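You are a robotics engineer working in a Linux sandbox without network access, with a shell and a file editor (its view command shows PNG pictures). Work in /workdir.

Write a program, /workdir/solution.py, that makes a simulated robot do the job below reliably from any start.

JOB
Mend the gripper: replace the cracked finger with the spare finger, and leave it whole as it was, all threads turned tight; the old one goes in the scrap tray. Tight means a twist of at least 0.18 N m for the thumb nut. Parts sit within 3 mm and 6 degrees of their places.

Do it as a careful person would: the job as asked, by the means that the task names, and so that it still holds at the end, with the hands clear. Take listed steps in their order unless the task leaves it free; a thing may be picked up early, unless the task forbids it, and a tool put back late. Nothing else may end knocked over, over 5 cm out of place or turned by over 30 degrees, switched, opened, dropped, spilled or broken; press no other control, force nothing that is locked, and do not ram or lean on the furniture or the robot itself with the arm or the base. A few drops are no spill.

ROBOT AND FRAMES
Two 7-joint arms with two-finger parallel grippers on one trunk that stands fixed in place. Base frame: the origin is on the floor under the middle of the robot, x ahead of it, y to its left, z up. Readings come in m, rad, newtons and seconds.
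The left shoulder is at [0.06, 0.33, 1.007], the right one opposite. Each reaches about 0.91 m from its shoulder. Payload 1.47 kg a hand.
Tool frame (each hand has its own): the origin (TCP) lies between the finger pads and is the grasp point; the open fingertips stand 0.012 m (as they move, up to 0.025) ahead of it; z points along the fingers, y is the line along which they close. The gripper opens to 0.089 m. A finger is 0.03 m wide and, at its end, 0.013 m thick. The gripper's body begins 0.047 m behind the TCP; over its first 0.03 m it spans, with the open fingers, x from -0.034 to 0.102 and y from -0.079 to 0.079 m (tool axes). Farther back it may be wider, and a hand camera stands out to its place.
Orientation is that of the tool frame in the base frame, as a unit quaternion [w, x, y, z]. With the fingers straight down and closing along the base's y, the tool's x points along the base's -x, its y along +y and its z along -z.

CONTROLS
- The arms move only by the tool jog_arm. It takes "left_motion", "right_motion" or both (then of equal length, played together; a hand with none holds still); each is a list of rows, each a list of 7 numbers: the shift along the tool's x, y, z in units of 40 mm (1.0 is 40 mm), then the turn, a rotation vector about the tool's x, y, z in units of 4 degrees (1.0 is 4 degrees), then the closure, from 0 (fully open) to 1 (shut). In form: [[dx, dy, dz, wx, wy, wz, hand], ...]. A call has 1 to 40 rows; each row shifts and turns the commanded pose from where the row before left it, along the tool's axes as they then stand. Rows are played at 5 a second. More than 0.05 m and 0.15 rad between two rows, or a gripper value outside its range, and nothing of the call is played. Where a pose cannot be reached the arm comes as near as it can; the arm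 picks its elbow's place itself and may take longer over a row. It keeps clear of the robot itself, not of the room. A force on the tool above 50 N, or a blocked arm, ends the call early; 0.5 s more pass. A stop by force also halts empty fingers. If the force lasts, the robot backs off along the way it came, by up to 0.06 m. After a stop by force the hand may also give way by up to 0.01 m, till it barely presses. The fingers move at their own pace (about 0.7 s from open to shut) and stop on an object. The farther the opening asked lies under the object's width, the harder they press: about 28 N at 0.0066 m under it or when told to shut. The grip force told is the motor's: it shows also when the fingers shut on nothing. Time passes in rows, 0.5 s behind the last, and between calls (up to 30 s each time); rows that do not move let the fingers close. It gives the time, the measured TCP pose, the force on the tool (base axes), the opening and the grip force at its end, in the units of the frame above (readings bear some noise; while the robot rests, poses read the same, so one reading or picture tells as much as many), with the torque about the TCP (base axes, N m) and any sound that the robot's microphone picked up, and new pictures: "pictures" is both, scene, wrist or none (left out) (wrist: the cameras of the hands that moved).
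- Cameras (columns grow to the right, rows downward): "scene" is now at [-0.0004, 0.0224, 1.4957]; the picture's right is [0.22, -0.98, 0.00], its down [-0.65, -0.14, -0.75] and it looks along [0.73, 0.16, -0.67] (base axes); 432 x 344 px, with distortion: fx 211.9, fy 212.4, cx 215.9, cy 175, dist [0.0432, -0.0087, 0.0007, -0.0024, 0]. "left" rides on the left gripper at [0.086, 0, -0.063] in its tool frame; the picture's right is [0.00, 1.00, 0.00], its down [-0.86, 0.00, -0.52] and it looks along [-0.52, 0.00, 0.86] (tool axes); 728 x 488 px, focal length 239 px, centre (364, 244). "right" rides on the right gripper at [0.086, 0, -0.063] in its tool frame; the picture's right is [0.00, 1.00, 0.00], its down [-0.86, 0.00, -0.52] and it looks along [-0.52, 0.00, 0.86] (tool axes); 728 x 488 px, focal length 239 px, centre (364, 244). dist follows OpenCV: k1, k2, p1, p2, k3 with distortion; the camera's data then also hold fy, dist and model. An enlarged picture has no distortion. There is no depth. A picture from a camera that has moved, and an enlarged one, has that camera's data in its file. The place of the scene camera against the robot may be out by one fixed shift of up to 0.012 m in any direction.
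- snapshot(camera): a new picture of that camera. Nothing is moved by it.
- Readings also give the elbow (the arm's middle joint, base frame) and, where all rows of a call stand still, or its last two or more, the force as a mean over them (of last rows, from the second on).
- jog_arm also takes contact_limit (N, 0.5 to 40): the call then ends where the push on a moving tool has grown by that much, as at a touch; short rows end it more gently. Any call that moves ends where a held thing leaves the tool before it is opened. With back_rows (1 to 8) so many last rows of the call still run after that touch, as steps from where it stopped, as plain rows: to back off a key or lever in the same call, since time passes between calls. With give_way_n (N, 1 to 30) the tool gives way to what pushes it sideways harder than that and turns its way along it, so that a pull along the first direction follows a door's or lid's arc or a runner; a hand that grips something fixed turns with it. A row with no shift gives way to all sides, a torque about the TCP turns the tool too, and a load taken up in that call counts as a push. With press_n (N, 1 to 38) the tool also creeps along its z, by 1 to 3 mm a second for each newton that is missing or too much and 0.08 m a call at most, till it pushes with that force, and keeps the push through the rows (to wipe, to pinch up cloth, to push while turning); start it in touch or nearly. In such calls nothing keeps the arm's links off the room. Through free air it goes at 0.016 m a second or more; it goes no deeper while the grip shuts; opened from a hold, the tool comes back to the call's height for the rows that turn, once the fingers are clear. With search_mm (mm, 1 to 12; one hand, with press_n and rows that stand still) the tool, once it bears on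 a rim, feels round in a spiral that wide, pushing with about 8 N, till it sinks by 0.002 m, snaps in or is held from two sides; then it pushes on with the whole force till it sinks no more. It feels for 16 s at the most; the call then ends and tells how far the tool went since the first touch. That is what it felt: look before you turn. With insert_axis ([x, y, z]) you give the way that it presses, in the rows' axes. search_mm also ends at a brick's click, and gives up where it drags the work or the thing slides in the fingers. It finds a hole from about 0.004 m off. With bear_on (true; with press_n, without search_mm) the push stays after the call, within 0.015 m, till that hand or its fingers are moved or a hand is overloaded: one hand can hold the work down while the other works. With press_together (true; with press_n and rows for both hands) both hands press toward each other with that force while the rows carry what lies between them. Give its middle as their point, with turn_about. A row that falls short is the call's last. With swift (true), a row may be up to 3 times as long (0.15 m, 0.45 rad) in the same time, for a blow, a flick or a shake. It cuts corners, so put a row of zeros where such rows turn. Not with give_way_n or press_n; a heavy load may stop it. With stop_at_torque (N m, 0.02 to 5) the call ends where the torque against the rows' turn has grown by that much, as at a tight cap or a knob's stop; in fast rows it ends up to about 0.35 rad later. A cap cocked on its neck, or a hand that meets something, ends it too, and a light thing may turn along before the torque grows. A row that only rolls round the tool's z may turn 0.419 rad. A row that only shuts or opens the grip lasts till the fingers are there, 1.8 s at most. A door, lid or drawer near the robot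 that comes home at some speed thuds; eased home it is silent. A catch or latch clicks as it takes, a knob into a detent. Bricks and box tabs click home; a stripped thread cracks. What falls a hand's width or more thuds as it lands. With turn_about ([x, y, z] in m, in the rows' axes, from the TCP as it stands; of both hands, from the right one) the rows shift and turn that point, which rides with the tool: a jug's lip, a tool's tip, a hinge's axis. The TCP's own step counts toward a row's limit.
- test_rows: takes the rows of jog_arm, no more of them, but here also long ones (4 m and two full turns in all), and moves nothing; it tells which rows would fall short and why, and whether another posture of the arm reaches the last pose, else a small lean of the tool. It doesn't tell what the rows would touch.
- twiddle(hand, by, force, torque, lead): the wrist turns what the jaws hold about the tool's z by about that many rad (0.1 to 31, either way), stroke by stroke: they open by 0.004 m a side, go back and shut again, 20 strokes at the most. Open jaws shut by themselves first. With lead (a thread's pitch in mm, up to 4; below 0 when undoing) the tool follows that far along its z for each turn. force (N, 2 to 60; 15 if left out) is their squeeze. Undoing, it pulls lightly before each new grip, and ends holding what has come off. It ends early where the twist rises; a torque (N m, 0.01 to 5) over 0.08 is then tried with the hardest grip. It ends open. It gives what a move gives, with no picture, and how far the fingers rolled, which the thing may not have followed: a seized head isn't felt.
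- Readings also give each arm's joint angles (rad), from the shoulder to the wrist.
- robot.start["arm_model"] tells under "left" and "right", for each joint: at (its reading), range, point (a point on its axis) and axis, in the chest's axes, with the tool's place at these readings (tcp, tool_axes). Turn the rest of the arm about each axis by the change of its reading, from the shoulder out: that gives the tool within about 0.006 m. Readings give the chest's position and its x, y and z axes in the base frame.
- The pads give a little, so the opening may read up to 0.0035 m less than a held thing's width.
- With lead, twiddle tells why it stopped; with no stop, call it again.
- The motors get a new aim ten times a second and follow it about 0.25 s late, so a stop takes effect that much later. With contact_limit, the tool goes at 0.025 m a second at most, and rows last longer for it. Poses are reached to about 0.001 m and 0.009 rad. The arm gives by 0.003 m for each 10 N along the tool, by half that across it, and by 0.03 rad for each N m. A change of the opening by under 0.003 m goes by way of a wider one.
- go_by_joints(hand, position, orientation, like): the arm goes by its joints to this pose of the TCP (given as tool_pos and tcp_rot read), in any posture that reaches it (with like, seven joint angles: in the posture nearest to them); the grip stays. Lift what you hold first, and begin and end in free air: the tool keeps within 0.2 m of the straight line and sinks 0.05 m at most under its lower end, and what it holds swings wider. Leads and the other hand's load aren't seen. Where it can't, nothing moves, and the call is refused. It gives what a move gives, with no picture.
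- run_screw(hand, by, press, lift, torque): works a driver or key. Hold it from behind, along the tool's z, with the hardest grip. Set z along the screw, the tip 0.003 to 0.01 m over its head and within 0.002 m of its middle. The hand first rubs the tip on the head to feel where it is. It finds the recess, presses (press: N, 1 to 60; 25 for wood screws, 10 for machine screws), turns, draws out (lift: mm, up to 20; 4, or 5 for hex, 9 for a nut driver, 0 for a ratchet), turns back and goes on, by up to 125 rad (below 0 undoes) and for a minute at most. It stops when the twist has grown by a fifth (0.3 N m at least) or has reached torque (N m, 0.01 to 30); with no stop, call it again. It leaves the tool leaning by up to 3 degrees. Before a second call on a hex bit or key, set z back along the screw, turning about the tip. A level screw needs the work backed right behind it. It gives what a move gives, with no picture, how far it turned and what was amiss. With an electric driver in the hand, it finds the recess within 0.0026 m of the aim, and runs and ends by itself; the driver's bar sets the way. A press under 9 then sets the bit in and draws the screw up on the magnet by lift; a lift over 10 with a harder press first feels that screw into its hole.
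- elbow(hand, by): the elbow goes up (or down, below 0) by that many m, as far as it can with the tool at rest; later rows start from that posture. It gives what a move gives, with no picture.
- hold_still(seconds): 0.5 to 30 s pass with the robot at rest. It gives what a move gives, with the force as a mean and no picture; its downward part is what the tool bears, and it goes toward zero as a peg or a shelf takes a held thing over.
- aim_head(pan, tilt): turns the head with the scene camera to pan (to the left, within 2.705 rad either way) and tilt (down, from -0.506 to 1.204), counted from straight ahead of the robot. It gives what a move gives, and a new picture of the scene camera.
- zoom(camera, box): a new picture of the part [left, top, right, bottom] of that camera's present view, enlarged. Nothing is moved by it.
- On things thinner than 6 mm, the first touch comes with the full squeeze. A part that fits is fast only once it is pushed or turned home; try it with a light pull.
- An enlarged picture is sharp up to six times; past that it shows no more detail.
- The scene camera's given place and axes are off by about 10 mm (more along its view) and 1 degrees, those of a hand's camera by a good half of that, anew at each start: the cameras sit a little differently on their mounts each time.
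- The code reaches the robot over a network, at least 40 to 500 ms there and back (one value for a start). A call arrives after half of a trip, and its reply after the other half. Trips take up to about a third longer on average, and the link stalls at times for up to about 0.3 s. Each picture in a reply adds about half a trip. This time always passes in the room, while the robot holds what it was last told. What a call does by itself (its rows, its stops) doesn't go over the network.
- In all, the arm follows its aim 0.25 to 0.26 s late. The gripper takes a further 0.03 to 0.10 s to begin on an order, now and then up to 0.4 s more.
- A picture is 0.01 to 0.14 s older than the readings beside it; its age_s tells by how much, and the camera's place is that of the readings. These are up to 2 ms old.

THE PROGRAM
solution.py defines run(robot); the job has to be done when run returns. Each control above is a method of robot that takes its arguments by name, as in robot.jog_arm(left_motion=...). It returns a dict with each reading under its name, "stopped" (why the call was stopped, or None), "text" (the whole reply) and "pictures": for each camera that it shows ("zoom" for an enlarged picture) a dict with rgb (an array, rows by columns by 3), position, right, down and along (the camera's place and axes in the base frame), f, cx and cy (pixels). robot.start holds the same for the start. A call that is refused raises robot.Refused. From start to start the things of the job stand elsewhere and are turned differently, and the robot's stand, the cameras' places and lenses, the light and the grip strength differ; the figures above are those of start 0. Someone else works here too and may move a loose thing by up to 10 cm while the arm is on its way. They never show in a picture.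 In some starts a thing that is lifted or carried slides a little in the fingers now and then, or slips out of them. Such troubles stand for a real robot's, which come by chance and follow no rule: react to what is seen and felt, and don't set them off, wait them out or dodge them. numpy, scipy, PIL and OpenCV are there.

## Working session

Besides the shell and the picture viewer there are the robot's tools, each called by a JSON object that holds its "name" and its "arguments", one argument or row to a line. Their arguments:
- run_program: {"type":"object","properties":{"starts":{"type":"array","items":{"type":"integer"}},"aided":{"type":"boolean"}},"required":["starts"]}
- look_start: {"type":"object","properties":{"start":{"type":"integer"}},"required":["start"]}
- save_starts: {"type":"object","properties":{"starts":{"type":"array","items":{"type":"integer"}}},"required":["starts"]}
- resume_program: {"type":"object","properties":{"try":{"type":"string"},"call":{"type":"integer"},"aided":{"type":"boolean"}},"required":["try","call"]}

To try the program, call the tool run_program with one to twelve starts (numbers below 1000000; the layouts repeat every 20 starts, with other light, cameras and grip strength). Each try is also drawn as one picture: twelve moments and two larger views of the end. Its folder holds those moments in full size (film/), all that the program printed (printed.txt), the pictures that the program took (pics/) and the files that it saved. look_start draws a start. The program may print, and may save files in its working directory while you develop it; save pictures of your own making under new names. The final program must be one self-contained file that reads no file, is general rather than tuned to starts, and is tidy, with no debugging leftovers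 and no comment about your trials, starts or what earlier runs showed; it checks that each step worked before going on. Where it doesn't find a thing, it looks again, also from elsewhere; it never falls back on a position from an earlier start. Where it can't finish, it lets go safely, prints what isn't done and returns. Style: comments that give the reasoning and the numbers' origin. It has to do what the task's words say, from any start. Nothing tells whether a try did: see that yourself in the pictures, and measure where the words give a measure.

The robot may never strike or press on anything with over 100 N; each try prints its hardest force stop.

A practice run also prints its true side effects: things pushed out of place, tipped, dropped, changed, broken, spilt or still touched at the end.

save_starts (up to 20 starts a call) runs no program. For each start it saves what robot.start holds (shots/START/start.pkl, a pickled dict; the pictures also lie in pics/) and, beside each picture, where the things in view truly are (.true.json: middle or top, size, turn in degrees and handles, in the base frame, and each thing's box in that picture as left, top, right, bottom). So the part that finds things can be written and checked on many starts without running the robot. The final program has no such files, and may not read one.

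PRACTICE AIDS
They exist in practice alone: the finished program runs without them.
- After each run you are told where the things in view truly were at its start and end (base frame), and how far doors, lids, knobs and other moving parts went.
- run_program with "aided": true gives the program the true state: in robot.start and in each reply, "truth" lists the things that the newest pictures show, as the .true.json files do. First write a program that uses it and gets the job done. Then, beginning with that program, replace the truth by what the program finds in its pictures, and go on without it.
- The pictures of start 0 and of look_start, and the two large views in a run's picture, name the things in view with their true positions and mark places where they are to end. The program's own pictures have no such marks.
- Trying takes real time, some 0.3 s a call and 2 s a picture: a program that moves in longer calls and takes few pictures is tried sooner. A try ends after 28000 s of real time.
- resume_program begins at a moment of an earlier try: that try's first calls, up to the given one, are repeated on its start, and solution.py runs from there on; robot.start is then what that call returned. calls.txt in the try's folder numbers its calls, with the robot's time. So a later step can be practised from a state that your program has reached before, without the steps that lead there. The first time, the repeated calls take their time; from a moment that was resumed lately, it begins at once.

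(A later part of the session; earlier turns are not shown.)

```bash
cd /workdir && ls && wc -l src/* && cat build.sh ed.py && cat src/10_geometry.py src/20_shapes.py
```

```text
ba.pkl
ba.py
build.sh
core.py
devtail.py
ed.py
fing.py
geom.py
lib0.py
mont.py
pics
runs
shots
solution.py
src
start0
sweep.py
t1.py
t2.py
t3.py
t4.py
t5.py
t6.py
t7.py
v
vis0.py
   97 src/10_geometry.py
  175 src/20_shapes.py
  136 src/30_edges.py
   64 src/35_search.py
  148 src/40_arm.py
   50 src/50_terrain.py
  232 src/60_bench.py
  316 src/70_job.py
 1218 total
#!/bin/sh
cd /workdir; cat src/*.py > core.py
if [ "$1" = final ]; then cp core.py solution.py; else cat core.py devtail.py > solution.py; fi
python3 -c "import solution" && wc -l core.py
import glob
def sub(old,new,count=1):
    hits=[f for f in glob.glob('/workdir/src/*.py')+['/workdir/devtail.py'] if old in open(f).read()]
    assert len(hits)==1,(hits,old)
    s=open(hits[0]).read(); assert s.count(old)==count,(s.count(old),old)
    open(hits[0],'w').write(s.replace(old,new))
"""Mends the gripper on the bench: the cracked finger comes off, the spare finger goes on.

The order is the leaflet's: thumb nut off, collar off, cracked finger into the scrap tray,
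spare finger over stud and dowel, collar on, thumb nut on and tight.

Things are found by sliding their known outline over a picture and are then measured by
fitting it to the edges of an enlarged one. Every part is looked at just before it is
gripped, again in the hand before it is set down, and once more when it has been let go,
so a part that was moved, has slid or has dropped is simply found and fetched again.
Lengths are in m, angles in rad, forces in N.
"""
import functools
import itertools

import cv2
import numpy as np
from scipy import ndimage
from scipy.spatial.transform import Rotation

UP = np.array([0.0, 0.0, 1.0])


class Trouble(Exception):
    """A step could not be done; the text says why."""


class Slipped(Exception):
    """The held part has left the fingers."""


# ---------------------------------------------------------------- poses

def rot(vector):
    return cv2.Rodrigues(np.array(vector, float))[0]


def turn_between(start, end):
    """The rotation vector, in the axes start, that turns them into the axes end."""
    return Rotation.from_matrix(start.T @ end).as_rotvec()


def wrap(angle):
    return (angle + np.pi) % (2 * np.pi) - np.pi


class Pose:
    """Place p and axes R of a frame; pose(points) carries points out of that frame."""

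    def __init__(self, p, R=None):
        self.p = np.array(p, float)
        self.R = np.eye(3) if R is None else np.array(R, float)

    def __call__(self, points):
        return np.asarray(points, float) @ self.R.T + self.p

    def __matmul__(self, other):
        return Pose(self(other.p), self.R @ other.R)

    def inverse(self):
        return Pose(-self.R.T @ self.p, self.R.T)

    def shifted(self, by):
        return Pose(self.p + by, self.R)

    def nudged(self, step):
        """Shifted by step[:3] and turned by step[3:], both in the frame's own axes."""
        return self @ Pose(step[:3], rot(step[3:]))

    def apart(self, other):
        """Distance and angle to another pose."""
        return np.linalg.norm(other.p - self.p), np.linalg.norm(turn_between(self.R, other.R))

    @property
    def yaw(self):
        return float(np.arctan2(self.R[1, 0], self.R[0, 0]))

    @property
    def tilt(self):
        """The angle between z and the vertical, up or down."""
        return float(np.arccos(min(1.0, abs(self.R[2, 2]))))


def level(p, yaw=0.0):
    """The pose of a thing that lies flat."""
    return Pose(p, rot(yaw * UP))


def downward(p, yaw, lean=0.0):
    """A tool that points down, its camera's side toward yaw; lean swings the fingers to that side."""
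    return Pose(p, rot(yaw * UP) @ np.diag([1.0, -1.0, -1.0]) @ rot([0, lean, 0]))


def poses_round(pose, reach, step):
    """A grid of poses; reach and step are given for the six nudges, in the pose's own axes."""
    ticks = [np.arange(-round(r / s), round(r / s) + 1) * s for r, s in zip(reach, step)]
    turned = [pose.R @ rot(turn) for turn in itertools.product(*ticks[3:])]
    return [Pose(p, R) for p in pose(list(itertools.product(*ticks[:3]))) for R in turned]


# ---------------------------------------------------------------- shapes
# The sizes are those of the gripper on the bench and of its parts, measured in pictures.
# An outline is a list of edge samples: three numbers for the place, three for the direction.

def line(start, end, gap=0.0015):
    start, end = np.array(start, float), np.array(end, float)
    length = np.linalg.norm(end - start)
    points = np.linspace(start, end, max(2, round(length / gap)))
    return np.hstack([points, np.tile((end - start) / length, (len(points), 1))])


def circle(centre, radius, count):
    angle = np.arange(count) * 2 * np.pi / count
    cos, sin, zero = np.cos(angle), np.sin(angle), np.zeros(count)
    points = np.add(centre, radius * np.column_stack([cos, sin, zero]))
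    return np.hstack([points, np.column_stack([-sin, cos, zero])])


def oblong(centre, half_x, half_y, corner, gap):
    """The four sides of a level rectangle, without its corners."""
    sides = []
    for sign in (-1, 1):
        sides += [line((corner - half_x, sign * half_y, 0), (half_x - corner, sign * half_y, 0), gap),
                  line((sign * half_x, corner - half_y, 0), (sign * half_x, half_y - corner, 0), gap)]
    return moved(np.vstack(sides), centre)


def moved(outline, by):
    return outline + np.r_[by, 0, 0, 0]


def box(x, y, z):
    """A box from three ranges, as its lowest and its highest corner."""
    return np.sort([x, y, z]).T


def lattice(corners, gap):
    """Points that fill a box: gap apart in x and y, on three levels in z."""
    counts = np.ceil((corners[1] - corners[0]) / gap).astype(int) + 1
    ticks = [np.linspace(*corners[:, k], count) for k, count in enumerate((*counts[:2], 3))]
    return np.stack(np.meshgrid(*ticks), axis=-1).reshape(-1, 3)


class Thing:
    """A thing's form in its own frame (origin on its underside, z up) and where it was last seen.

    spots are points that show its colour, boxes the room it takes. grips are the places along
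    x where it may be gripped, each with its width there. yaws are the turns that look different.
    """

    def __init__(self, name, outline, spots, boxes, yaws, grips=()):
        self.name, self.outline, self.spots = name, outline, spots
        self.boxes, self.yaws, self.grips = boxes, yaws, grips
        self.round = len(yaws) == 1
        self.height = max(corners[1, 2] for corners in boxes)
        self.body = np.vstack([lattice(corners, 0.004) for corners in boxes])
        if self.round:
            self.body = self.body[np.hypot(*self.body[:, :2].T) <= boxes[0][1, 0] + 0.001]
        self.pose = None


def ring(name, colour, radius, height, rim):
    """Thumb nut or collar: the rim of the top face and the chamfer of the hole show well."""
    outline = np.vstack([circle((0, 0, height), rim, 56), circle((0, 0, height), 0.00415, 24)])
    spots = [(colour, point) for point in circle((0, 0, height), 0.008, 8)[:, :3]]
    return Thing(name, outline, spots, [box((-radius, radius), (-radius, radius), (0, height))], [0.0],
                 grips=[(0.0, 2 * radius)])


def finger(name, colour):
    """A finger: the origin lies under the stud's hole, the padded tip at -x.

    The first grip is close to its centre of mass, clear of the stud and of the black pads.
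    """
    outline = [circle((0, 0, 0.012), 0.00415, 20), circle((-0.025, 0, 0.0112), 0.0028, 16)]
    for sign in (-1, 1):
        outline += [line((0.011, sign * 0.0099, 0.0118), (-0.083, sign * 0.0099, 0.0118), 0.003),
                    line((-0.055, sign * 0.0129, 0.011), (-0.081, sign * 0.0129, 0.011), 0.003)]
    outline += [line((x, -0.008, 0.0118), (x, 0.008, 0.0118), 0.001) for x in (0.0119, -0.0848)]
    spots = [(colour, (x, 0, 0.012)) for x in (0.008, -0.008, -0.016, -0.034, -0.05, -0.06, -0.07, -0.08)]
    boxes = [box((-0.052, 0.012), (-0.01, 0.01), (0, 0.012)), box((-0.085, -0.052), (-0.013, 0.013), (0, 0.012))]
    return Thing(name, np.vstack(outline), spots, boxes, np.radians(np.arange(0, 360, 4)),
                 grips=[(-0.029, 0.020), (-0.068, 0.026), (-0.003, 0.020)])


def tray():
    """The scrap tray: the origin lies under its middle, the long sides run along x."""
    spots = [("red", (x, y, 0.016)) for x in (-0.06, -0.02, 0.02, 0.06) for y in (-0.04, 0, 0.04)]
    boxes = [box((-0.075, 0.075), (-0.055, 0.055), (0, 0.004))]
    for sign in (-1, 1):
        boxes += [box((sign * 0.069, sign * 0.075), (-0.055, 0.055), (0, 0.028)),
                  box((-0.075, 0.075), (sign * 0.049, sign * 0.055), (0, 0.028))]
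    return Thing("scrap tray", oblong((0, 0, 0.0275), 0.074, 0.054, 0.012, 0.005), spots, boxes,
                 np.radians(np.arange(0, 180, 3)))


# The gripper to be mended is called the fixture here, to tell it from the robot's own. Its origin
# lies on the bench midway between the two studs; x points from its fingers to its body.
STUD_Y = 0.036
FINGER_SEAT, COLLAR_SEAT, NUT_SEAT = 0.048, 0.060, 0.068  # the undersides of the parts on a stud
STUD_TOP = 0.076
THREAD = 0.006  # the nut's travel from tight to free
PITCH = 0.001   # M6


def fixture(sides):
    """The fixture with its finger, collar and nut on these sides (1: left, -1: right)."""
    outline = [oblong((0.06, 0, 0.0562), 0.0101, 0.0251, 0.001, 0.002)]  # the white label
    spots = []
    boxes = [box((-0.012, 0.132), (-0.085, 0.085), (0, 0.0075)),  # plate
             box((0.013, 0.03), (-0.056, 0.056), (0, 0.042)),     # rail
             box((0.03, 0.087), (-0.06, 0.06), (0, 0.056)),       # body
             box((0.087, 0.132), (-0.028, 0.028), (0, 0.066))]    # flange
    for sign in (-1, 1):
        y = sign * STUD_Y
        outline += [circle((0.073, sign * 0.045, 0.0706), 0.005, 16),  # air fitting
                    circle((0, sign * 0.073, 0.01), 0.005, 12),        # screw
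                    line((-0.008, sign * 0.085, 0.0075), (0.06, sign * 0.085, 0.0075), 0.006),
                    line((-0.012, sign * 0.06, 0.0075), (-0.012, sign * 0.082, 0.0075), 0.004)]
        spots.append(("blue", (0.073, sign * 0.045, 0.0706)))
        boxes += [box((0.068, 0.078), (sign * 0.04, sign * 0.05), (0, 0.0706)),
                  box((-0.038, 0.03), (y - 0.0115, y + 0.0115), (0, FINGER_SEAT)),  # carrier
                  box((-0.003, 0.003), (y - 0.003, y + 0.003), (0, STUD_TOP))]
        if sign in sides:
            nut, bar = thumb_nut(), finger("", "")
            outline += [moved(nut.outline, (0, y, NUT_SEAT)),
                        moved(bar.outline[bar.outline[:, 0] < -0.018][::2], (0, y, FINGER_SEAT))]
            spots += [(colour, point + (0, y, NUT_SEAT)) for colour, point in nut.spots[::2]]
            boxes += [corners + (0, y, FINGER_SEAT) for corners in bar.boxes]
            boxes.append(box((-0.013, 0.013), (y - 0.013, y + 0.013), (COLLAR_SEAT, NUT_SEAT + nut.height)))
    return Thing("gripper", np.vstack(outline), spots, boxes, np.radians(np.arange(0, 360, 3)))


def thumb_nut():
    return ring("thumb nut", "brass", 0.013, 0.018, 0.01265)


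# The robot's own hand, in its tool frame.
WIDEST = 0.0889


def tip_reach(opening):
    """How far the fingertips stand ahead of the TCP: they swing forward as they close."""
    return 0.025 - 0.0125 * np.clip((opening - 0.03) / 0.059, 0, 1) ** 2


def finger_boxes(opening):
    """The two fingers, each thin at its tip and wider at its links."""
    tip, half = tip_reach(opening), opening / 2
    return [box((-x, x), (sign * half, sign * (half + thick)), (tip - back, tip - front))
            for x, thick, front, back in ((0.016, 0.013, 0, 0.04), (0.018, 0.025, 0.037, 0.05), (0.02, 0.037, 0.047, 0.1))
            for sign in (-1, 1)]


@functools.lru_cache(maxsize=None)
def hand_body(opening):
    """Points of the fingers, the palm and the camera."""
    palm = box((-0.04, 0.04), (-0.05, 0.05), (-0.15, -0.047))
    camera = box((0.04, 0.104), (-0.026, 0.026), (-0.09, -0.047))
    return np.vstack([lattice(corners, 0.005) for corners in finger_boxes(opening)]
                     + [lattice(corners, 0.008) for corners in (palm, camera)])


def pad_outline():
    """Edges of the fully open fingers that the hand's camera sees."""
    edges = []
    for sign in (-1, 1):
        inner, outer = sign * 0.0444, sign * 0.05155
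        edges += [line((-0.010, inner, 0.01097), (0.011, inner, 0.01097), 0.001),
                  line((-0.0141, inner, -0.022), (-0.0141, inner, 0.007), 0.001),
                  line((0.016, outer, -0.002), (0.016, outer, 0.010), 0.0006),
                  line((0.016, sign * 0.0479, 0.01019), (0.016, sign * 0.0514, 0.01019), 0.0005)]
    return np.vstack(edges)
```

```bash
cd /workdir && cat src/30_edges.py src/35_search.py src/50_terrain.py
```

```text
# ---------------------------------------------------------------- pictures

class View:
    """A picture, the pose of its camera (axes: right, down, along) and the boxes that may hide things."""

    def __init__(self, picture, camera=None, blockers=()):
        self.camera = camera or Pose(picture["position"], np.column_stack([picture[k] for k in ("right", "down", "along")]))
        self.blockers = list(blockers)
        self.rgb = np.asarray(picture["rgb"], np.float32)
        self.size = np.array(self.rgb.shape[1::-1])
        self.f, self.centre = float(picture["f"]), np.array([picture["cx"], picture["cy"]], float)
        if picture.get("dist") is not None:
            square = np.array([[self.f, 0, picture["cx"]], [0, self.f, picture["cy"]], [0, 0, 1]])
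            lens = square + np.diag([0, picture.get("fy", self.f) - self.f, 0])
            self.rgb = cv2.undistort(self.rgb, lens, np.asarray(picture["dist"], float), None, square)

    def project(self, points):
        local = (np.asarray(points) - self.camera.p) @ self.camera.R
        depth = np.where(local[..., 2:] > 0.01, local[..., 2:], 1e-6)
        return self.centre + self.f * local[..., :2] / depth

    def scale(self, point):
        """Pixels per m at this point."""
        return self.f / max(0.02, (point - self.camera.p) @ self.camera.R[:, 2])

    def sample(self, pixels, image=None):
        """The picture's values at these pixels (whose middles lie at 0.5)."""
        image = self.rgb if image is None else image
        flat = np.clip(pixels.reshape(-1, pixels.shape[-2], 2) - 0.5, -9, 9999).astype(np.float32)
        values = cv2.remap(image, flat, None, cv2.INTER_LINEAR, borderMode=cv2.BORDER_REPLICATE)
        return values.reshape(pixels.shape[:-1] + image.shape[2:])

    def shows(self, points):
        """Which points lie inside the picture and behind none of the blockers."""
        pixels = self.project(points)
        seen = np.all((pixels > 4) & (pixels < self.size - 4), axis=-1)
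        for pose, boxes in self.blockers:
            eye = pose.inverse()(self.camera.p)
            ray = pose.inverse()(points) - eye
            ray = np.where(np.abs(ray) < 1e-9, 1e-9, ray)
            end = 1 - 0.008 / np.linalg.norm(ray, axis=-1)  # a box does not hide what lies on its surface
            for low, high in boxes:
                first, second = (low - eye) / ray, (high - eye) / ray
                near, far = np.minimum(first, second).max(axis=-1), np.maximum(first, second).min(axis=-1)
                seen &= np.maximum(near, 0) > np.minimum(far, end)
        return seen

    def frame(self, points):
        """The box to enlarge so that it holds these points; past six times there is no more detail."""
        pixels = np.clip(self.project(points), 0, self.size)
        low, high = pixels.min(axis=0), pixels.max(axis=0)
        half = self.size / 2 * np.clip(((high - low) / self.size).max(), 1 / 6, 0.98)
        middle = np.clip((low + high) / 2, half, self.size - half)
        return [int(round(value)) for value in (*(middle - half), *(middle + half))]


def edge_strength(slope):
    """Colour change per pixel, squashed to 0..1 so that faint and strong edges count alike."""
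    size = np.linalg.norm(slope, axis=-1)
    return size / (size + 6.0)


def edge_normals(view, points, tangents):
    along = view.project(points + 1e-4 * tangents) - view.project(points)
    along /= np.linalg.norm(along, axis=-1, keepdims=True) + 1e-12
    return np.stack([-along[..., 1], along[..., 0]], axis=-1)


def best_match(view, outline, poses, blur):
    """Of these poses, the one that lays the outline on the most edges; blur is their spacing in m."""
    middle = poses[len(poses) // 2]
    sigma = max(1.0, 0.6 * blur * view.scale(middle(outline[:, :3].mean(axis=0))))
    soft = cv2.GaussianBlur(view.rgb, (0, 0), sigma) * (sigma / 8)
    slopes = [cv2.Sobel(soft, -1, 1, 0), cv2.Sobel(soft, -1, 0, 1)]
    outline = outline[view.shows(middle(outline[:, :3]))]
    if len(outline) == 0:
        return middle
    outline = outline[::max(1, len(outline) // 120)]
    scores = []
    for first in range(0, len(poses), 2000):
        axes = np.array([pose.R.T for pose in poses[first:first + 2000]])
        points = outline[:, :3] @ axes + np.array([pose.p for pose in poses[first:first + 2000]])[:, None]
        pixels, normals = view.project(points), edge_normals(view, points, outline[:, 3:] @ axes)
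        slope = sum(view.sample(pixels, slopes[k]) * normals[..., k:k + 1] for k in (0, 1))
        scores.append(edge_strength(slope).mean(axis=1))
    return poses[int(np.argmax(np.concatenate(scores)))]


def fit_outline(view, outline, pose, doubt, spans=(0.0015, 0.0008, 0.0005)):
    """Draws the outline onto the nearest edges of the picture.

    doubt is how far the given pose may be off, in its three shifts and three turns (0: fixed).
    Returns the pose and the share of the visible outline that lies within 0.25 mm of an edge.
    """
    doubt = np.asarray(doubt, float)
    free = np.flatnonzero(doubt)
    step = np.zeros(6)
    share = 0.0
    for span in spans:
        now = pose.nudged(step)
        part = outline[view.shows(now(outline[:, :3]))]
        if len(part) < 0.2 * len(outline):
            return now, 0.0
        points = now(part[:, :3])
        pixels = view.project(points)
        normals = edge_normals(view, points, part[:, 3:] @ now.R.T)
        scale = view.scale(points.mean(axis=0))

        # Across each edge sample, the best peak of the colour change, nearer ones preferred.
        reach = max(2.0, span * scale)
        offsets = np.arange(-np.ceil(reach) - 3, np.ceil(reach) + 3.1, 0.5)
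        profile = view.sample(pixels[:, None] + offsets[:, None] * normals[:, None])
        strength = edge_strength(2 * ndimage.gaussian_filter1d(profile, 1.8, axis=1, order=1))
        left, mid, right = strength[:, :-2], strength[:, 1:-1], strength[:, 2:]
        nearness = np.maximum(1 - 0.6 * (offsets[1:-1] / reach) ** 2, 0) * (np.abs(offsets[1:-1]) <= reach)
        merit = np.where((mid >= left) & (mid > right), mid * nearness, 0)
        rows, peak = np.arange(len(part)), merit.argmax(axis=1)
        left, mid, right = left[rows, peak], mid[rows, peak], right[rows, peak]
        found = (merit[rows, peak] > 0) & (mid > 0.15)
        error = offsets[peak + 1] + 0.25 * (right - left) / np.maximum(2 * mid - left - right, 1e-6) * found

        # Robust least squares in the free dimensions, with the doubt as a prior.
        slopes = np.column_stack([
            ((view.project(pose.nudged(step + 1e-5 * np.eye(6)[k])(part[:, :3])) - pixels) * normals).sum(axis=1) / 1e-5
            for k in free])
        tolerance = max(0.6, 0.00025 * scale)
        change = np.zeros(len(free))
        for width in np.geomspace(reach, 0.6 * tolerance, 8):
            weights = found * mid / (1 + ((error - slopes @ change) / width) ** 2) ** 2 / tolerance ** 2
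            prior = np.diag(1 / doubt[free] ** 2)
            change = np.linalg.solve((slopes.T * weights) @ slopes + prior, (slopes.T * weights) @ error - prior @ step[free])
        step[free] += change
        share = float(np.mean(found & (np.abs(error - slopes @ change) < tolerance)))
    return pose.nudged(step), share


# Hue in degrees: unlike brightness it hardly changes with the light or a camera's colour cast.
HUES = {"red": (-25, 8), "orange": (9, 32), "brass": (30, 64), "blue": (195, 245)}


def has_colour(rgb, colour):
    hue, saturation, value = np.moveaxis(cv2.cvtColor(rgb / np.float32(255), cv2.COLOR_RGB2HSV), -1, 0)
    if colour == "grey":
        return (saturation < 0.4) & (value > 0.5 * np.median(value))
    low, high = HUES[colour]
    return (saturation > 0.35) & ((hue - low) % 360 < high - low)


def sweep(view, thing, centre, reach, cell, yaws=None):
    """Slides the thing, lying flat, over the level square that reaches this far round centre.

    The picture is redrawn as seen from above, once for each height at which the thing has edges.
    A pose scores by the edges that run the outline's way, times the share of spots with the right
    colour. Returns the best pose and its score, from 0 to 1.
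    """
    outline = thing.outline[::max(1, len(thing.outline) // 70)]
    rim = int(np.hypot(*thing.outline[:, :2].T).max() / cell) + 2
    count = 2 * round(reach / cell) + 1
    ticks = (np.arange(count + 2 * rim) - rim - count // 2) * cell
    plane = np.stack(np.meshgrid(ticks, ticks, [0.0], indexing="ij"), axis=-1)[:, :, 0] + centre
    soft = cv2.GaussianBlur(view.rgb, (0, 0), max(0.5, 0.4 * cell * view.scale(centre)))

    @functools.lru_cache(maxsize=None)
    def layer(floor):
        points = plane + floor * 2 * cell * UP
        seen = cv2.resize(view.shows(points[::3, ::3]).astype(np.float32), plane.shape[:2])
        rgb = view.sample(view.project(points), soft)
        return rgb, cv2.Sobel(rgb, -1, 0, 1) / 8, cv2.Sobel(rgb, -1, 1, 0) / 8, seen

    @functools.lru_cache(maxsize=None)
    def edges(floor, eighth):
        _, slope_x, slope_y, seen = layer(floor)
        cos, sin = np.float32(np.cos(eighth * np.pi / 8)), np.float32(np.sin(eighth * np.pi / 8))
        across, along = edge_strength(cos * slope_y - sin * slope_x), edge_strength(cos * slope_x + sin * slope_y)
        return cv2.blur(np.maximum(across - along, 0) * seen, (2, 2))

    @functools.lru_cache(maxsize=None)
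    def colours(floor, colour):
        rgb, _, _, seen = layer(floor)
        return cv2.dilate(np.maximum(has_colour(rgb, colour), 1 - seen), np.ones((3, 3)))

    def shifted(maps, point, kind):
        i, j = np.round(point[:2] / cell).astype(int) + rim
        return maps(round(point[2] / (2 * cell)), kind)[i:i + count, j:j + count]

    best, best_score = level(centre), 0.0
    for yaw in thing.yaws if yaws is None else yaws:
        R = rot(yaw * UP)
        colour_share = sum(shifted(colours, R @ point, colour) for colour, point in thing.spots) / len(thing.spots)
        if colour_share.max() <= best_score:
            continue
        eighths = np.round((np.arctan2(outline[:, 4], outline[:, 3]) + yaw) * 8 / np.pi).astype(int) % 8
        edge_share = sum(shifted(edges, R @ point, eighth) for point, eighth in zip(outline[:, :3], eighths)) / len(outline)
        scores = colour_share * edge_share
        i, j = np.unravel_index(scores.argmax(), scores.shape)
        if scores[i, j] > best_score:
            best, best_score = level(plane[i + rim, j + rim], yaw), float(scores[i, j])
    return best, best_score


# ---------------------------------------------------------------- what is in the way

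class Terrain:
    """The heights of all that stands on the bench: a map in the fixture's frame, with cells of 1 mm."""

    MIDDLE = np.array([400, 700])

    def __init__(self, frame, things):
        self.to_frame = frame.inverse()
        x, y = ((np.arange(2 * half) - half) / 1000 for half in self.MIDDLE)
        # The leaflet stands behind the fixture, 0.15 or more from the studs, and leans back.
        self.heights = np.outer(np.clip((x - 0.15) / 0.3, 0, 0.3), np.abs(y) < 0.25).astype(np.float32)
        solids = [self.to_frame(thing.pose(list(itertools.product(*corners.T))))
                  for thing in things for corners in thing.boxes]
        for corners in sorted(solids, key=lambda corners: corners[:, 2].max()):
            cv2.fillConvexPoly(self.heights, cv2.convexHull(self.cells(corners)[:, ::-1].copy()), corners[:, 2].max())
        self.widened = {}

    def cells(self, local):
        return np.clip(np.round(1000 * local[:, :2]) + self.MIDDLE, 0, 2 * self.MIDDLE - 1).astype(np.int32)

    def depth(self, points, margin):
        """How far the points must rise to be above all that lies within margin of them sideways."""
        if margin not in self.widened:
            size = 2 * round(1000 * margin) + 1
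            self.widened[margin] = cv2.dilate(self.heights, np.ones((size, size)))
        local = self.to_frame(points)
        return float((self.widened[margin][tuple(self.cells(local).T)] - local[:, 2]).max())

    def crowding(self, points, margins=(0.001, 0.004, 0.01)):
        """A cost for how close the points come to anything; infinite within the least margin.

        The 0.003 allows for the error of measured heights.
        """
        costs = [cost for margin, cost in zip(margins, (np.inf, 0.8, 0.25)) if self.depth(points, margin) > 0.003]
        return max(costs, default=0.0)


def cheapest(options, extra_cost):
    """The best of these (cost, option) pairs and its cost, with the dearer extra_cost reckoned only as needed."""
    best, best_cost = None, np.inf
    for cost, option in sorted(options, key=lambda pair: pair[0]):
        if cost >= best_cost:
            break
        cost += extra_cost(option)
        if cost < best_cost:
            best, best_cost = option, cost
    return best, best_cost
```

```bash
cd /workdir && cat src/40_arm.py src/60_bench.py
```

```text
# ---------------------------------------------------------------- an arm

ROW_SHIFT, ROW_TURN = 0.04, np.radians(4)  # the units of a row of jog_arm
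TOUCH = 6.0          # a push that counts as a touch: well over the noise of the force reading
MAX_HEADING = 2.35   # see Arm.heading; the last joint ends at 3.05 and the elbow gives way before that


class Arm:
    """One arm with its gripper and its camera."""

    def __init__(self, robot, side):
        self.robot, self.side = robot, side
        self.sign = 1 if side == "left" else -1
        self.shoulder = np.array([0.06, self.sign * 0.33, 1.007])
        self.read(robot.start)
        self.wide = View(robot.start["pictures"][side])  # kept for the lens's data
        self.mount = self.pose.inverse() @ self.wide.camera
        self.calibrated = False
        self.closure = 1 - min(1.0, self.opening / WIDEST)
        self.part = None  # what the hand holds,
        self.hold = None  # and that part's pose in the tool frame
        self.resting = False

    def read(self, reply):
        w, x, y, z = reply[self.side + "_tcp_rot"]
        self.pose = Pose(reply[self.side + "_tool_pos"], Rotation.from_quat([x, y, z, w]).as_matrix())
        self.opening = reply[self.side + "_width"]
        self.wrist = self.sign * reply[self.side + "_joint angles"][6]
        self.torque = np.array(reply[self.side + "_torque"])
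        return reply

    def bearing(self, point):
        x, y, _ = point - self.shoulder
        return np.arctan2(y, x)

    def heading(self, pose):
        """Where the camera's side points, counted from straight away from the shoulder.

        With the tool pointing down this is nearly the angle of the last joint.
        """
        return wrap(pose.yaw - self.bearing(pose.p))

    def slack(self, pose):
        """How much farther the arm could stretch at this pose; below 0 it is out of reach.

        From the arm's model: the wrist lies 0.247 behind the TCP and 0.076 off the tool's axis,
        at most 0.649 from the shoulder. Close under the shoulder the arm is in its own way.
        """
        x, y, z = pose.inverse()(self.shoulder)
        stretch = np.hypot(np.hypot(x, y) - 0.076, z + 0.247)
        return min(0.649 - stretch, stretch - 0.15)

    def strain(self, pose):
        """A cost that keeps planned poses off the arm's limits; infinite beyond them."""
        slack, heading = self.slack(pose), abs(self.heading(pose))
        if slack < 0.002 or heading > MAX_HEADING:
            return np.inf
        return 40 * max(0.0, 0.02 - slack) + 0.05 * heading ** 2

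    def way_to(self, goal):
        """Poses along the straight line to goal, rolling the way that keeps the last joint in its range."""
        start = self.pose
        heading = self.wrist + wrap(self.heading(start) - self.wrist)
        roll = self.heading(goal) - heading + wrap(self.bearing(goal.p) - self.bearing(start.p))
        rest = turn_between(rot(roll * UP) @ start.R, goal.R)
        count = 1 + int(max(start.apart(goal)[0] / 0.02, abs(roll) / 0.12, np.linalg.norm(rest) / 0.08))
        return [Pose(start.p + share * (goal.p - start.p), rot(share * roll * UP) @ start.R @ rot(share * rest))
                for share in np.linspace(0, 1, count + 1)]

    def move(self, *goals, step=0.025, **limits):
        """Goes through these poses, step far in each row. Tells whether nothing stopped it."""
        rows, now = [], self.pose
        for goal in goals:
            distance, angle = now.apart(goal)
            count = 1 + int(max(distance / step, angle / 0.14))
            shift, turn = (goal.p - now.p) / count, turn_between(now.R, goal.R) / count
            rows += [[*(now.R @ rot(k * turn)).T @ shift / ROW_SHIFT, *turn / ROW_TURN, self.closure] for k in range(count)]
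            now = goal
        self.resting = False
        return all(self.play(rows[first:first + 40], **limits) for first in range(0, len(rows), 40))

    def play(self, rows, **limits):
        rows = np.array(rows, float).tolist()
        reply = self.read(self.robot.jog_arm(**{self.side + "_motion": rows}, pictures="none", **limits))
        if self.part and reply["stopped"]:
            self.read(self.robot.hold_still(seconds=0.5))  # empty fingers need a moment to shut
        if self.part and self.opening < 0.007:  # less than any side of any part
            self.part = None
            raise Slipped
        return not reply["stopped"]

    def feel(self, *goals):
        """Goes slowly and ends at a touch. At 2 mm a row the late stop adds less than 10 N."""
        return self.move(*goals, step=0.002, contact_limit=TOUCH)

    def lower(self, goal):
        """Feels its way over the goal and down to it."""
        return self.feel(Pose([*goal.p[:2], self.pose.p[2]], goal.R), goal)

    def is_over(self, goal, distance, angle):
        return np.linalg.norm((goal.p - self.pose.p)[:2]) < distance and self.pose.apart(goal)[1] < angle

    def raised(self, by):
        return self.pose.shifted(by * UP)

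    def set_fingers(self, opening):
        """Opens the fingers, or with 0 shuts them with their full force."""
        self.part = None
        self.closure = 1 - opening / WIDEST
        self.play([[0] * 6 + [self.closure]] * 2)

    def twiddle(self, by, torque):
        """Turns what lies between the fingers along its thread and ends open; above 0 tightens."""
        self.part = None
        lead = float(np.copysign(1000 * PITCH, by))
        reply = self.read(self.robot.twiddle(hand=self.side, by=float(by), lead=lead, torque=torque))
        self.closure = 1 - min(1.0, self.opening / WIDEST)
        return reply

    def look(self, points=None, blockers=()):
        """A picture from the hand's camera: all of it, or enlarged on these points."""
        self.wide.camera = self.pose @ self.mount
        if points is None:
            picture = self.robot.snapshot(camera=self.side)["pictures"][self.side]
        else:
            picture = self.robot.zoom(camera=self.side, box=self.wide.frame(points))["pictures"]["zoom"]
        return View(picture, self.wide.camera, [(self.pose, finger_boxes(self.opening)), *blockers])

    def calibrate(self):
        """The camera sits some mm off its given place; the open fingers in its picture tell by how much."""
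        if self.calibrated:
            return
        if self.opening < WIDEST - 0.001:
            self.set_fingers(WIDEST)
        outline = pad_outline()
        view = self.look(self.pose(padded(outline[:, :3], 0.013)))
        view.blockers = []
        guess = best_match(view, outline, poses_round(self.pose, [0.013] * 3 + [0] * 3, [0.001] * 6), 0.001)
        fingers, share = fit_outline(view, outline, guess, [0.005] * 3 + [0.006] * 3, (0.002, 0.001, 0.0006, 0.0005))
        if share > 0.75:
            self.mount, self.calibrated = fingers.inverse() @ view.camera, True


def padded(points, by):
    """The points, each shifted this far both ways along each axis."""
    return (points[:, None] + by * np.vstack([np.eye(3), -np.eye(3)])).reshape(-1, 3)


# ---------------------------------------------------------------- looking round the bench

BENCH_HEIGHT = 0.74  # a first guess only: the fixture, once measured, gives the true one
GOOD_FIT = 0.6       # share of an outline on edges: a true fit has about 0.9, a chance one under 0.4


class Bench:
    """Knows where the things lie, looks for them, and moves the hands among them."""

    def __init__(self, robot):
        self.robot = robot
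        self.arms = [Arm(robot, "left"), Arm(robot, "right")]
        self.fixture = fixture(sides=(-1, 1))
        self.tray = tray()
        self.nut = thumb_nut()
        self.collar = ring("collar", "grey", 0.0115, 0.008, 0.011)
        self.old = finger("cracked finger", "grey")
        self.spare = finger("spare finger", "orange")
        self.side = None  # of the cracked finger: 1 is the fixture's left, -1 its right
        self.sightings = 1  # of the fixture, so far

    @property
    def stud(self):
        """The pose on the bench under the cracked finger's stud."""
        return self.fixture.pose @ Pose((0, self.side * STUD_Y, 0))

    def things(self, but=None):
        for arm in self.arms:
            if arm.part:
                arm.part.pose = arm.pose @ arm.hold
        everything = (self.fixture, self.tray, self.nut, self.collar, self.old, self.spare)
        return [thing for thing in everything if thing.pose and thing is not but]

    def terrain(self, but=None):
        return Terrain(self.fixture.pose, self.things(but))

    def blockers(self, but=None):
        return [(thing.pose, thing.boxes) for thing in self.things(but)]

    def nearest_arm(self, point):
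        return min(self.arms, key=lambda arm: np.linalg.norm(point - arm.shoulder))

    def seat(self, part):
        """The part's pose on the stud; for the nut, where it rests on the thread's first turn."""
        height = {self.nut: NUT_SEAT + THREAD, self.collar: COLLAR_SEAT}.get(part, FINGER_SEAT)
        return self.stud.shifted(height * UP)

    def on_stud(self, part):
        return np.linalg.norm((part.pose.p - self.stud.p)[:2]) < 0.003

    # -- moving

    def rest(self, arm):
        """Takes a hand out of the way: high, and a little outside its shoulder."""
        if not arm.resting:
            goal = downward(arm.shoulder + (0.32, arm.sign * 0.06, 0.04), arm.sign * 0.2)
            if self.fixture.pose:
                self.fly(arm, goal)
            else:
                arm.move(*arm.way_to(goal)[1:])
            arm.resting = True

    def fly(self, arm, goal):
        """Goes to goal, or as low over it as is safe. It keeps low, so what may slip has not far to fall."""
        terrain = self.terrain(but=arm.part)
        body = hand_body(round(arm.opening, 3))
        if arm.part:
            body = np.vstack([body, arm.hold(arm.part.body)])
        way = arm.way_to(goal)
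        # 0.008 over all that is known, and over the height of the tray anywhere: someone may have moved it.
        floor = self.fixture.pose.p[2] + self.tray.height
        safe = [pose.p[2] + 0.008 + max(terrain.depth(pose(body), 0.012), floor - pose(body)[:, 2].min()) for pose in way]
        safe = ndimage.maximum_filter1d(safe, 3)
        safe = np.minimum(np.maximum.accumulate(safe), np.maximum.accumulate(safe[::-1])[::-1])
        way = [pose.shifted(max(0.0, height - pose.p[2]) * UP) for pose, height in zip(way, safe)]
        if not arm.move(*way):
            arm.feel(arm.raised(0.02))
            raise Trouble(f"the {arm.side} arm was stopped on its way")

    def go(self, arm, goal, opening=None):
        """Flies one hand to goal, with the other out of the way and, if asked, the fingers set."""
        for other in self.arms:
            if other is not arm:
                self.rest(other)
        if opening and abs(arm.opening - opening) > 0.003:
            self.fly(arm, arm.pose)
            arm.set_fingers(opening)
        self.fly(arm, goal)

    def overlook(self, arm, point):
        """Brings the hand's camera about 0.24 over a point, leaning out if that is beyond the arm."""
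        bearing, terrain = arm.bearing(point), self.terrain(but=arm.part)
        poses = [(back + lean, downward(level(point, bearing)((-back, 0, 0.17)), bearing, 0.1 + lean))
                 for back in np.arange(0, 0.4, 0.04) for lean in (back, 2 * back)]
        pose, _ = cheapest(poses, lambda pose: arm.strain(pose) + terrain.crowding(pose(hand_body(WIDEST)), (0.02,)))
        if pose:
            self.go(arm, pose)
            if not arm.part and not arm.calibrated:
                arm.calibrate()

    # -- measuring

    def measure(self, arm, thing, guesses, doubt, spacing=0.001):
        """Fits the thing in an enlarged picture, starting from the best guess. None if it is not there."""
        points = guesses[len(guesses) // 2](thing.outline[:, :3])
        margin = np.ptp([guess.p for guess in guesses], axis=0).max() / 2 + 0.004
        view = arm.look(padded(points, margin), self.blockers(None if thing is self.fixture else thing))
        guess = best_match(view, thing.outline, guesses, spacing)
        doubt = np.multiply(doubt, [1] * 5 + [not thing.round])
        pose, share = fit_outline(view, thing.outline, guess, doubt, (1.5 * spacing, 0.0008, 0.0005))
        return pose if share > GOOD_FIT else None

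    def sight(self, arm, thing, guess):
        """Measures a thing that is thought to lie within a few mm of guess. Tells whether it does."""
        turn = 0 if thing.round else 0.06
        guesses = poses_round(guess, (0.006, 0.006, 0.003, 0, 0, turn), (0.001, 0.001, 0.003, 1, 1, 0.03))
        pose = self.measure(arm, thing, guesses, (0.005, 0.005, 0.002, 0.05, 0.05, 0.1))
        if pose:
            thing.pose = pose
        return pose is not None

    def inspect(self, arm):
        """Measures how the held part sits. Between the pads it can slide in x and z and pivot about y."""
        pose = arm.pose @ arm.hold
        pivot = Pose(arm.pose((0, 0, tip_reach(arm.opening) - 0.005)), pose.R)
        offset = pivot.inverse() @ pose
        for reach in (1, 2):
            guesses = poses_round(pivot, reach * np.array([0.005, 0, 0.005, 0, 0.25, 0]), (0.001, 1, 0.001, 1, 0.05, 1))
            found = self.measure(arm, arm.part, [guess @ offset for guess in guesses], (0.005, 0.0003, 0.005, 0.005, 0.2, 0.005))
            if found:
                arm.hold = arm.pose.inverse() @ found
                return True
        return False

    def align(self, arm):
        """Corrects the hand's place by the fixture in its picture: the reading is only good to a mm."""
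        guesses = poses_round(self.fixture.pose, [0.003] * 3 + [0] * 3, [0.001] * 6)
        seen = self.measure(arm, self.fixture, guesses, [0.002] * 3 + [0.004] * 3)
        if seen:
            top = self.stud((0, 0, STUD_TOP))
            error = seen(self.fixture.pose.inverse()(top)) - top
            self.sightings += 1  # the fixture's place is the mean of all sightings
            self.fixture.pose = self.fixture.pose.shifted(error / self.sightings)
            arm.pose = arm.pose.shifted(error / self.sightings - error)

    # -- finding

    def find_fixture(self):
        """Finds the fixture from the head, then measures it with the nearer hand."""
        picture = self.robot.start["pictures"]["scene"]
        for pan in (None, 0.0, 0.7, -0.7):
            if pan is not None:
                for arm in self.arms:
                    self.rest(arm)
                picture = self.robot.aim_head(pan=pan, tilt=0.8)["pictures"]["scene"]
            if self.spot_fixture(View(picture)) and self.measure_fixture():
                return
        raise Trouble("the gripper to be mended was not found")

    def spot_fixture(self, view):
        """The head's picture gives the fixture to about 0.04; its fingers face the robot."""
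        bearing = np.arctan2(view.camera.R[1, 2], view.camera.R[0, 2])
        middle = level((0, 0, BENCH_HEIGHT), bearing)((0.65, 0, 0))
        yaws = bearing + np.radians(np.arange(-75, 76, 3))
        rough, _ = sweep(view, self.fixture, middle, 0.5, 0.003, yaws)
        box = view.frame(padded(rough(self.fixture.outline[:, :3]), 0.12))
        near = View(self.robot.zoom(camera="scene", box=box)["pictures"]["zoom"])
        pose, score = sweep(near, self.fixture, rough.p, 0.08, 0.002, yaws)
        self.fixture.pose = pose if score > 0.2 else None
        return score > 0.2

    def measure_fixture(self):
        rough = self.fixture.pose
        arm = self.nearest_arm(rough.p)
        self.overlook(arm, rough((-0.02, 0, 0)))
        guess, _ = sweep(arm.look(), self.fixture, rough.p, 0.07, 0.0015, rough.yaw + np.radians(np.arange(-12, 13, 2)))
        self.fixture.pose = guess
        guesses = poses_round(guess, (0.004, 0.004, 0.008, 0, 0, 0.03), (0.001, 0.001, 0.002, 1, 1, 0.015))
        pose = self.measure(arm, self.fixture, guesses, (0.005, 0.005, 0.005, 0.004, 0.004, 0.05))
        if pose is None:
            self.fixture.pose = None
            return False
        top = pose((0, 0, STUD_TOP))
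        self.fixture.pose = level(top - STUD_TOP * UP, pose.yaw)

        # The sound finger is orange like the spare; the cracked one has faded to grey.
        view = arm.look()
        spots = np.array([point for _, point in self.spare.spots if point[0] < -0.02])
        orange = {side: has_colour(view.sample(view.project(pose(spots + (0, side * STUD_Y, FINGER_SEAT)))[None]), "orange").mean()
                  for side in (-1, 1)}
        sound = max(orange, key=orange.get)
        if orange[sound] - orange[-sound] < 0.4:
            raise Trouble("it cannot be seen which finger is the cracked one")
        frame, self.fixture = self.fixture.pose, fixture(sides=(sound,))
        self.fixture.pose = frame
        self.side = -sound
        self.old.pose, self.collar.pose = self.seat(self.old), self.seat(self.collar)
        self.nut.pose = self.stud.shifted(NUT_SEAT * UP)
        return True

    def spot(self, arm, thing):
        """Looks for a loose thing all round the hand, from where that is."""
        view = arm.look(blockers=self.blockers(thing))
        centre = np.array([*arm.pose.p[:2], self.fixture.pose.p[2]])
        guess, score = sweep(view, thing, centre, 0.32, 0.0015)
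        if thing is not self.tray:
            return score > 0.1 and self.sight(arm, thing, guess)
        if score > 0.25:  # for the tray the sweep's 2 or 3 mm will do
            thing.pose = guess
        return score > 0.25

    def review(self, arm):
        """Looks again at the loose things near the hand: one may have been moved to where it is to go."""
        for thing in self.things(but=self.fixture):
            if thing is not arm.part and not self.on_stud(thing) and np.linalg.norm(thing.pose.p - arm.pose.p) < 0.2:
                self.spot(arm, thing)

    def find(self, thing, arm):
        """Looks for a loose thing from where the hand is, from over its last place, then along the bench."""
        places = [thing.pose.p] if thing.pose else []
        places += [self.fixture.pose((-0.02, y, 0)) for y in (0, -0.2, 0.2, -0.4, 0.4)]
        if self.spot(arm, thing):
            return
        for place in places:
            place = np.array([*place[:2], self.fixture.pose.p[2]])
            looker = arm if arm.part else self.nearest_arm(place)
            self.overlook(looker, place)
            if self.spot(looker, thing):
                return
        raise Trouble(f"the {thing.name} was not found")
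```

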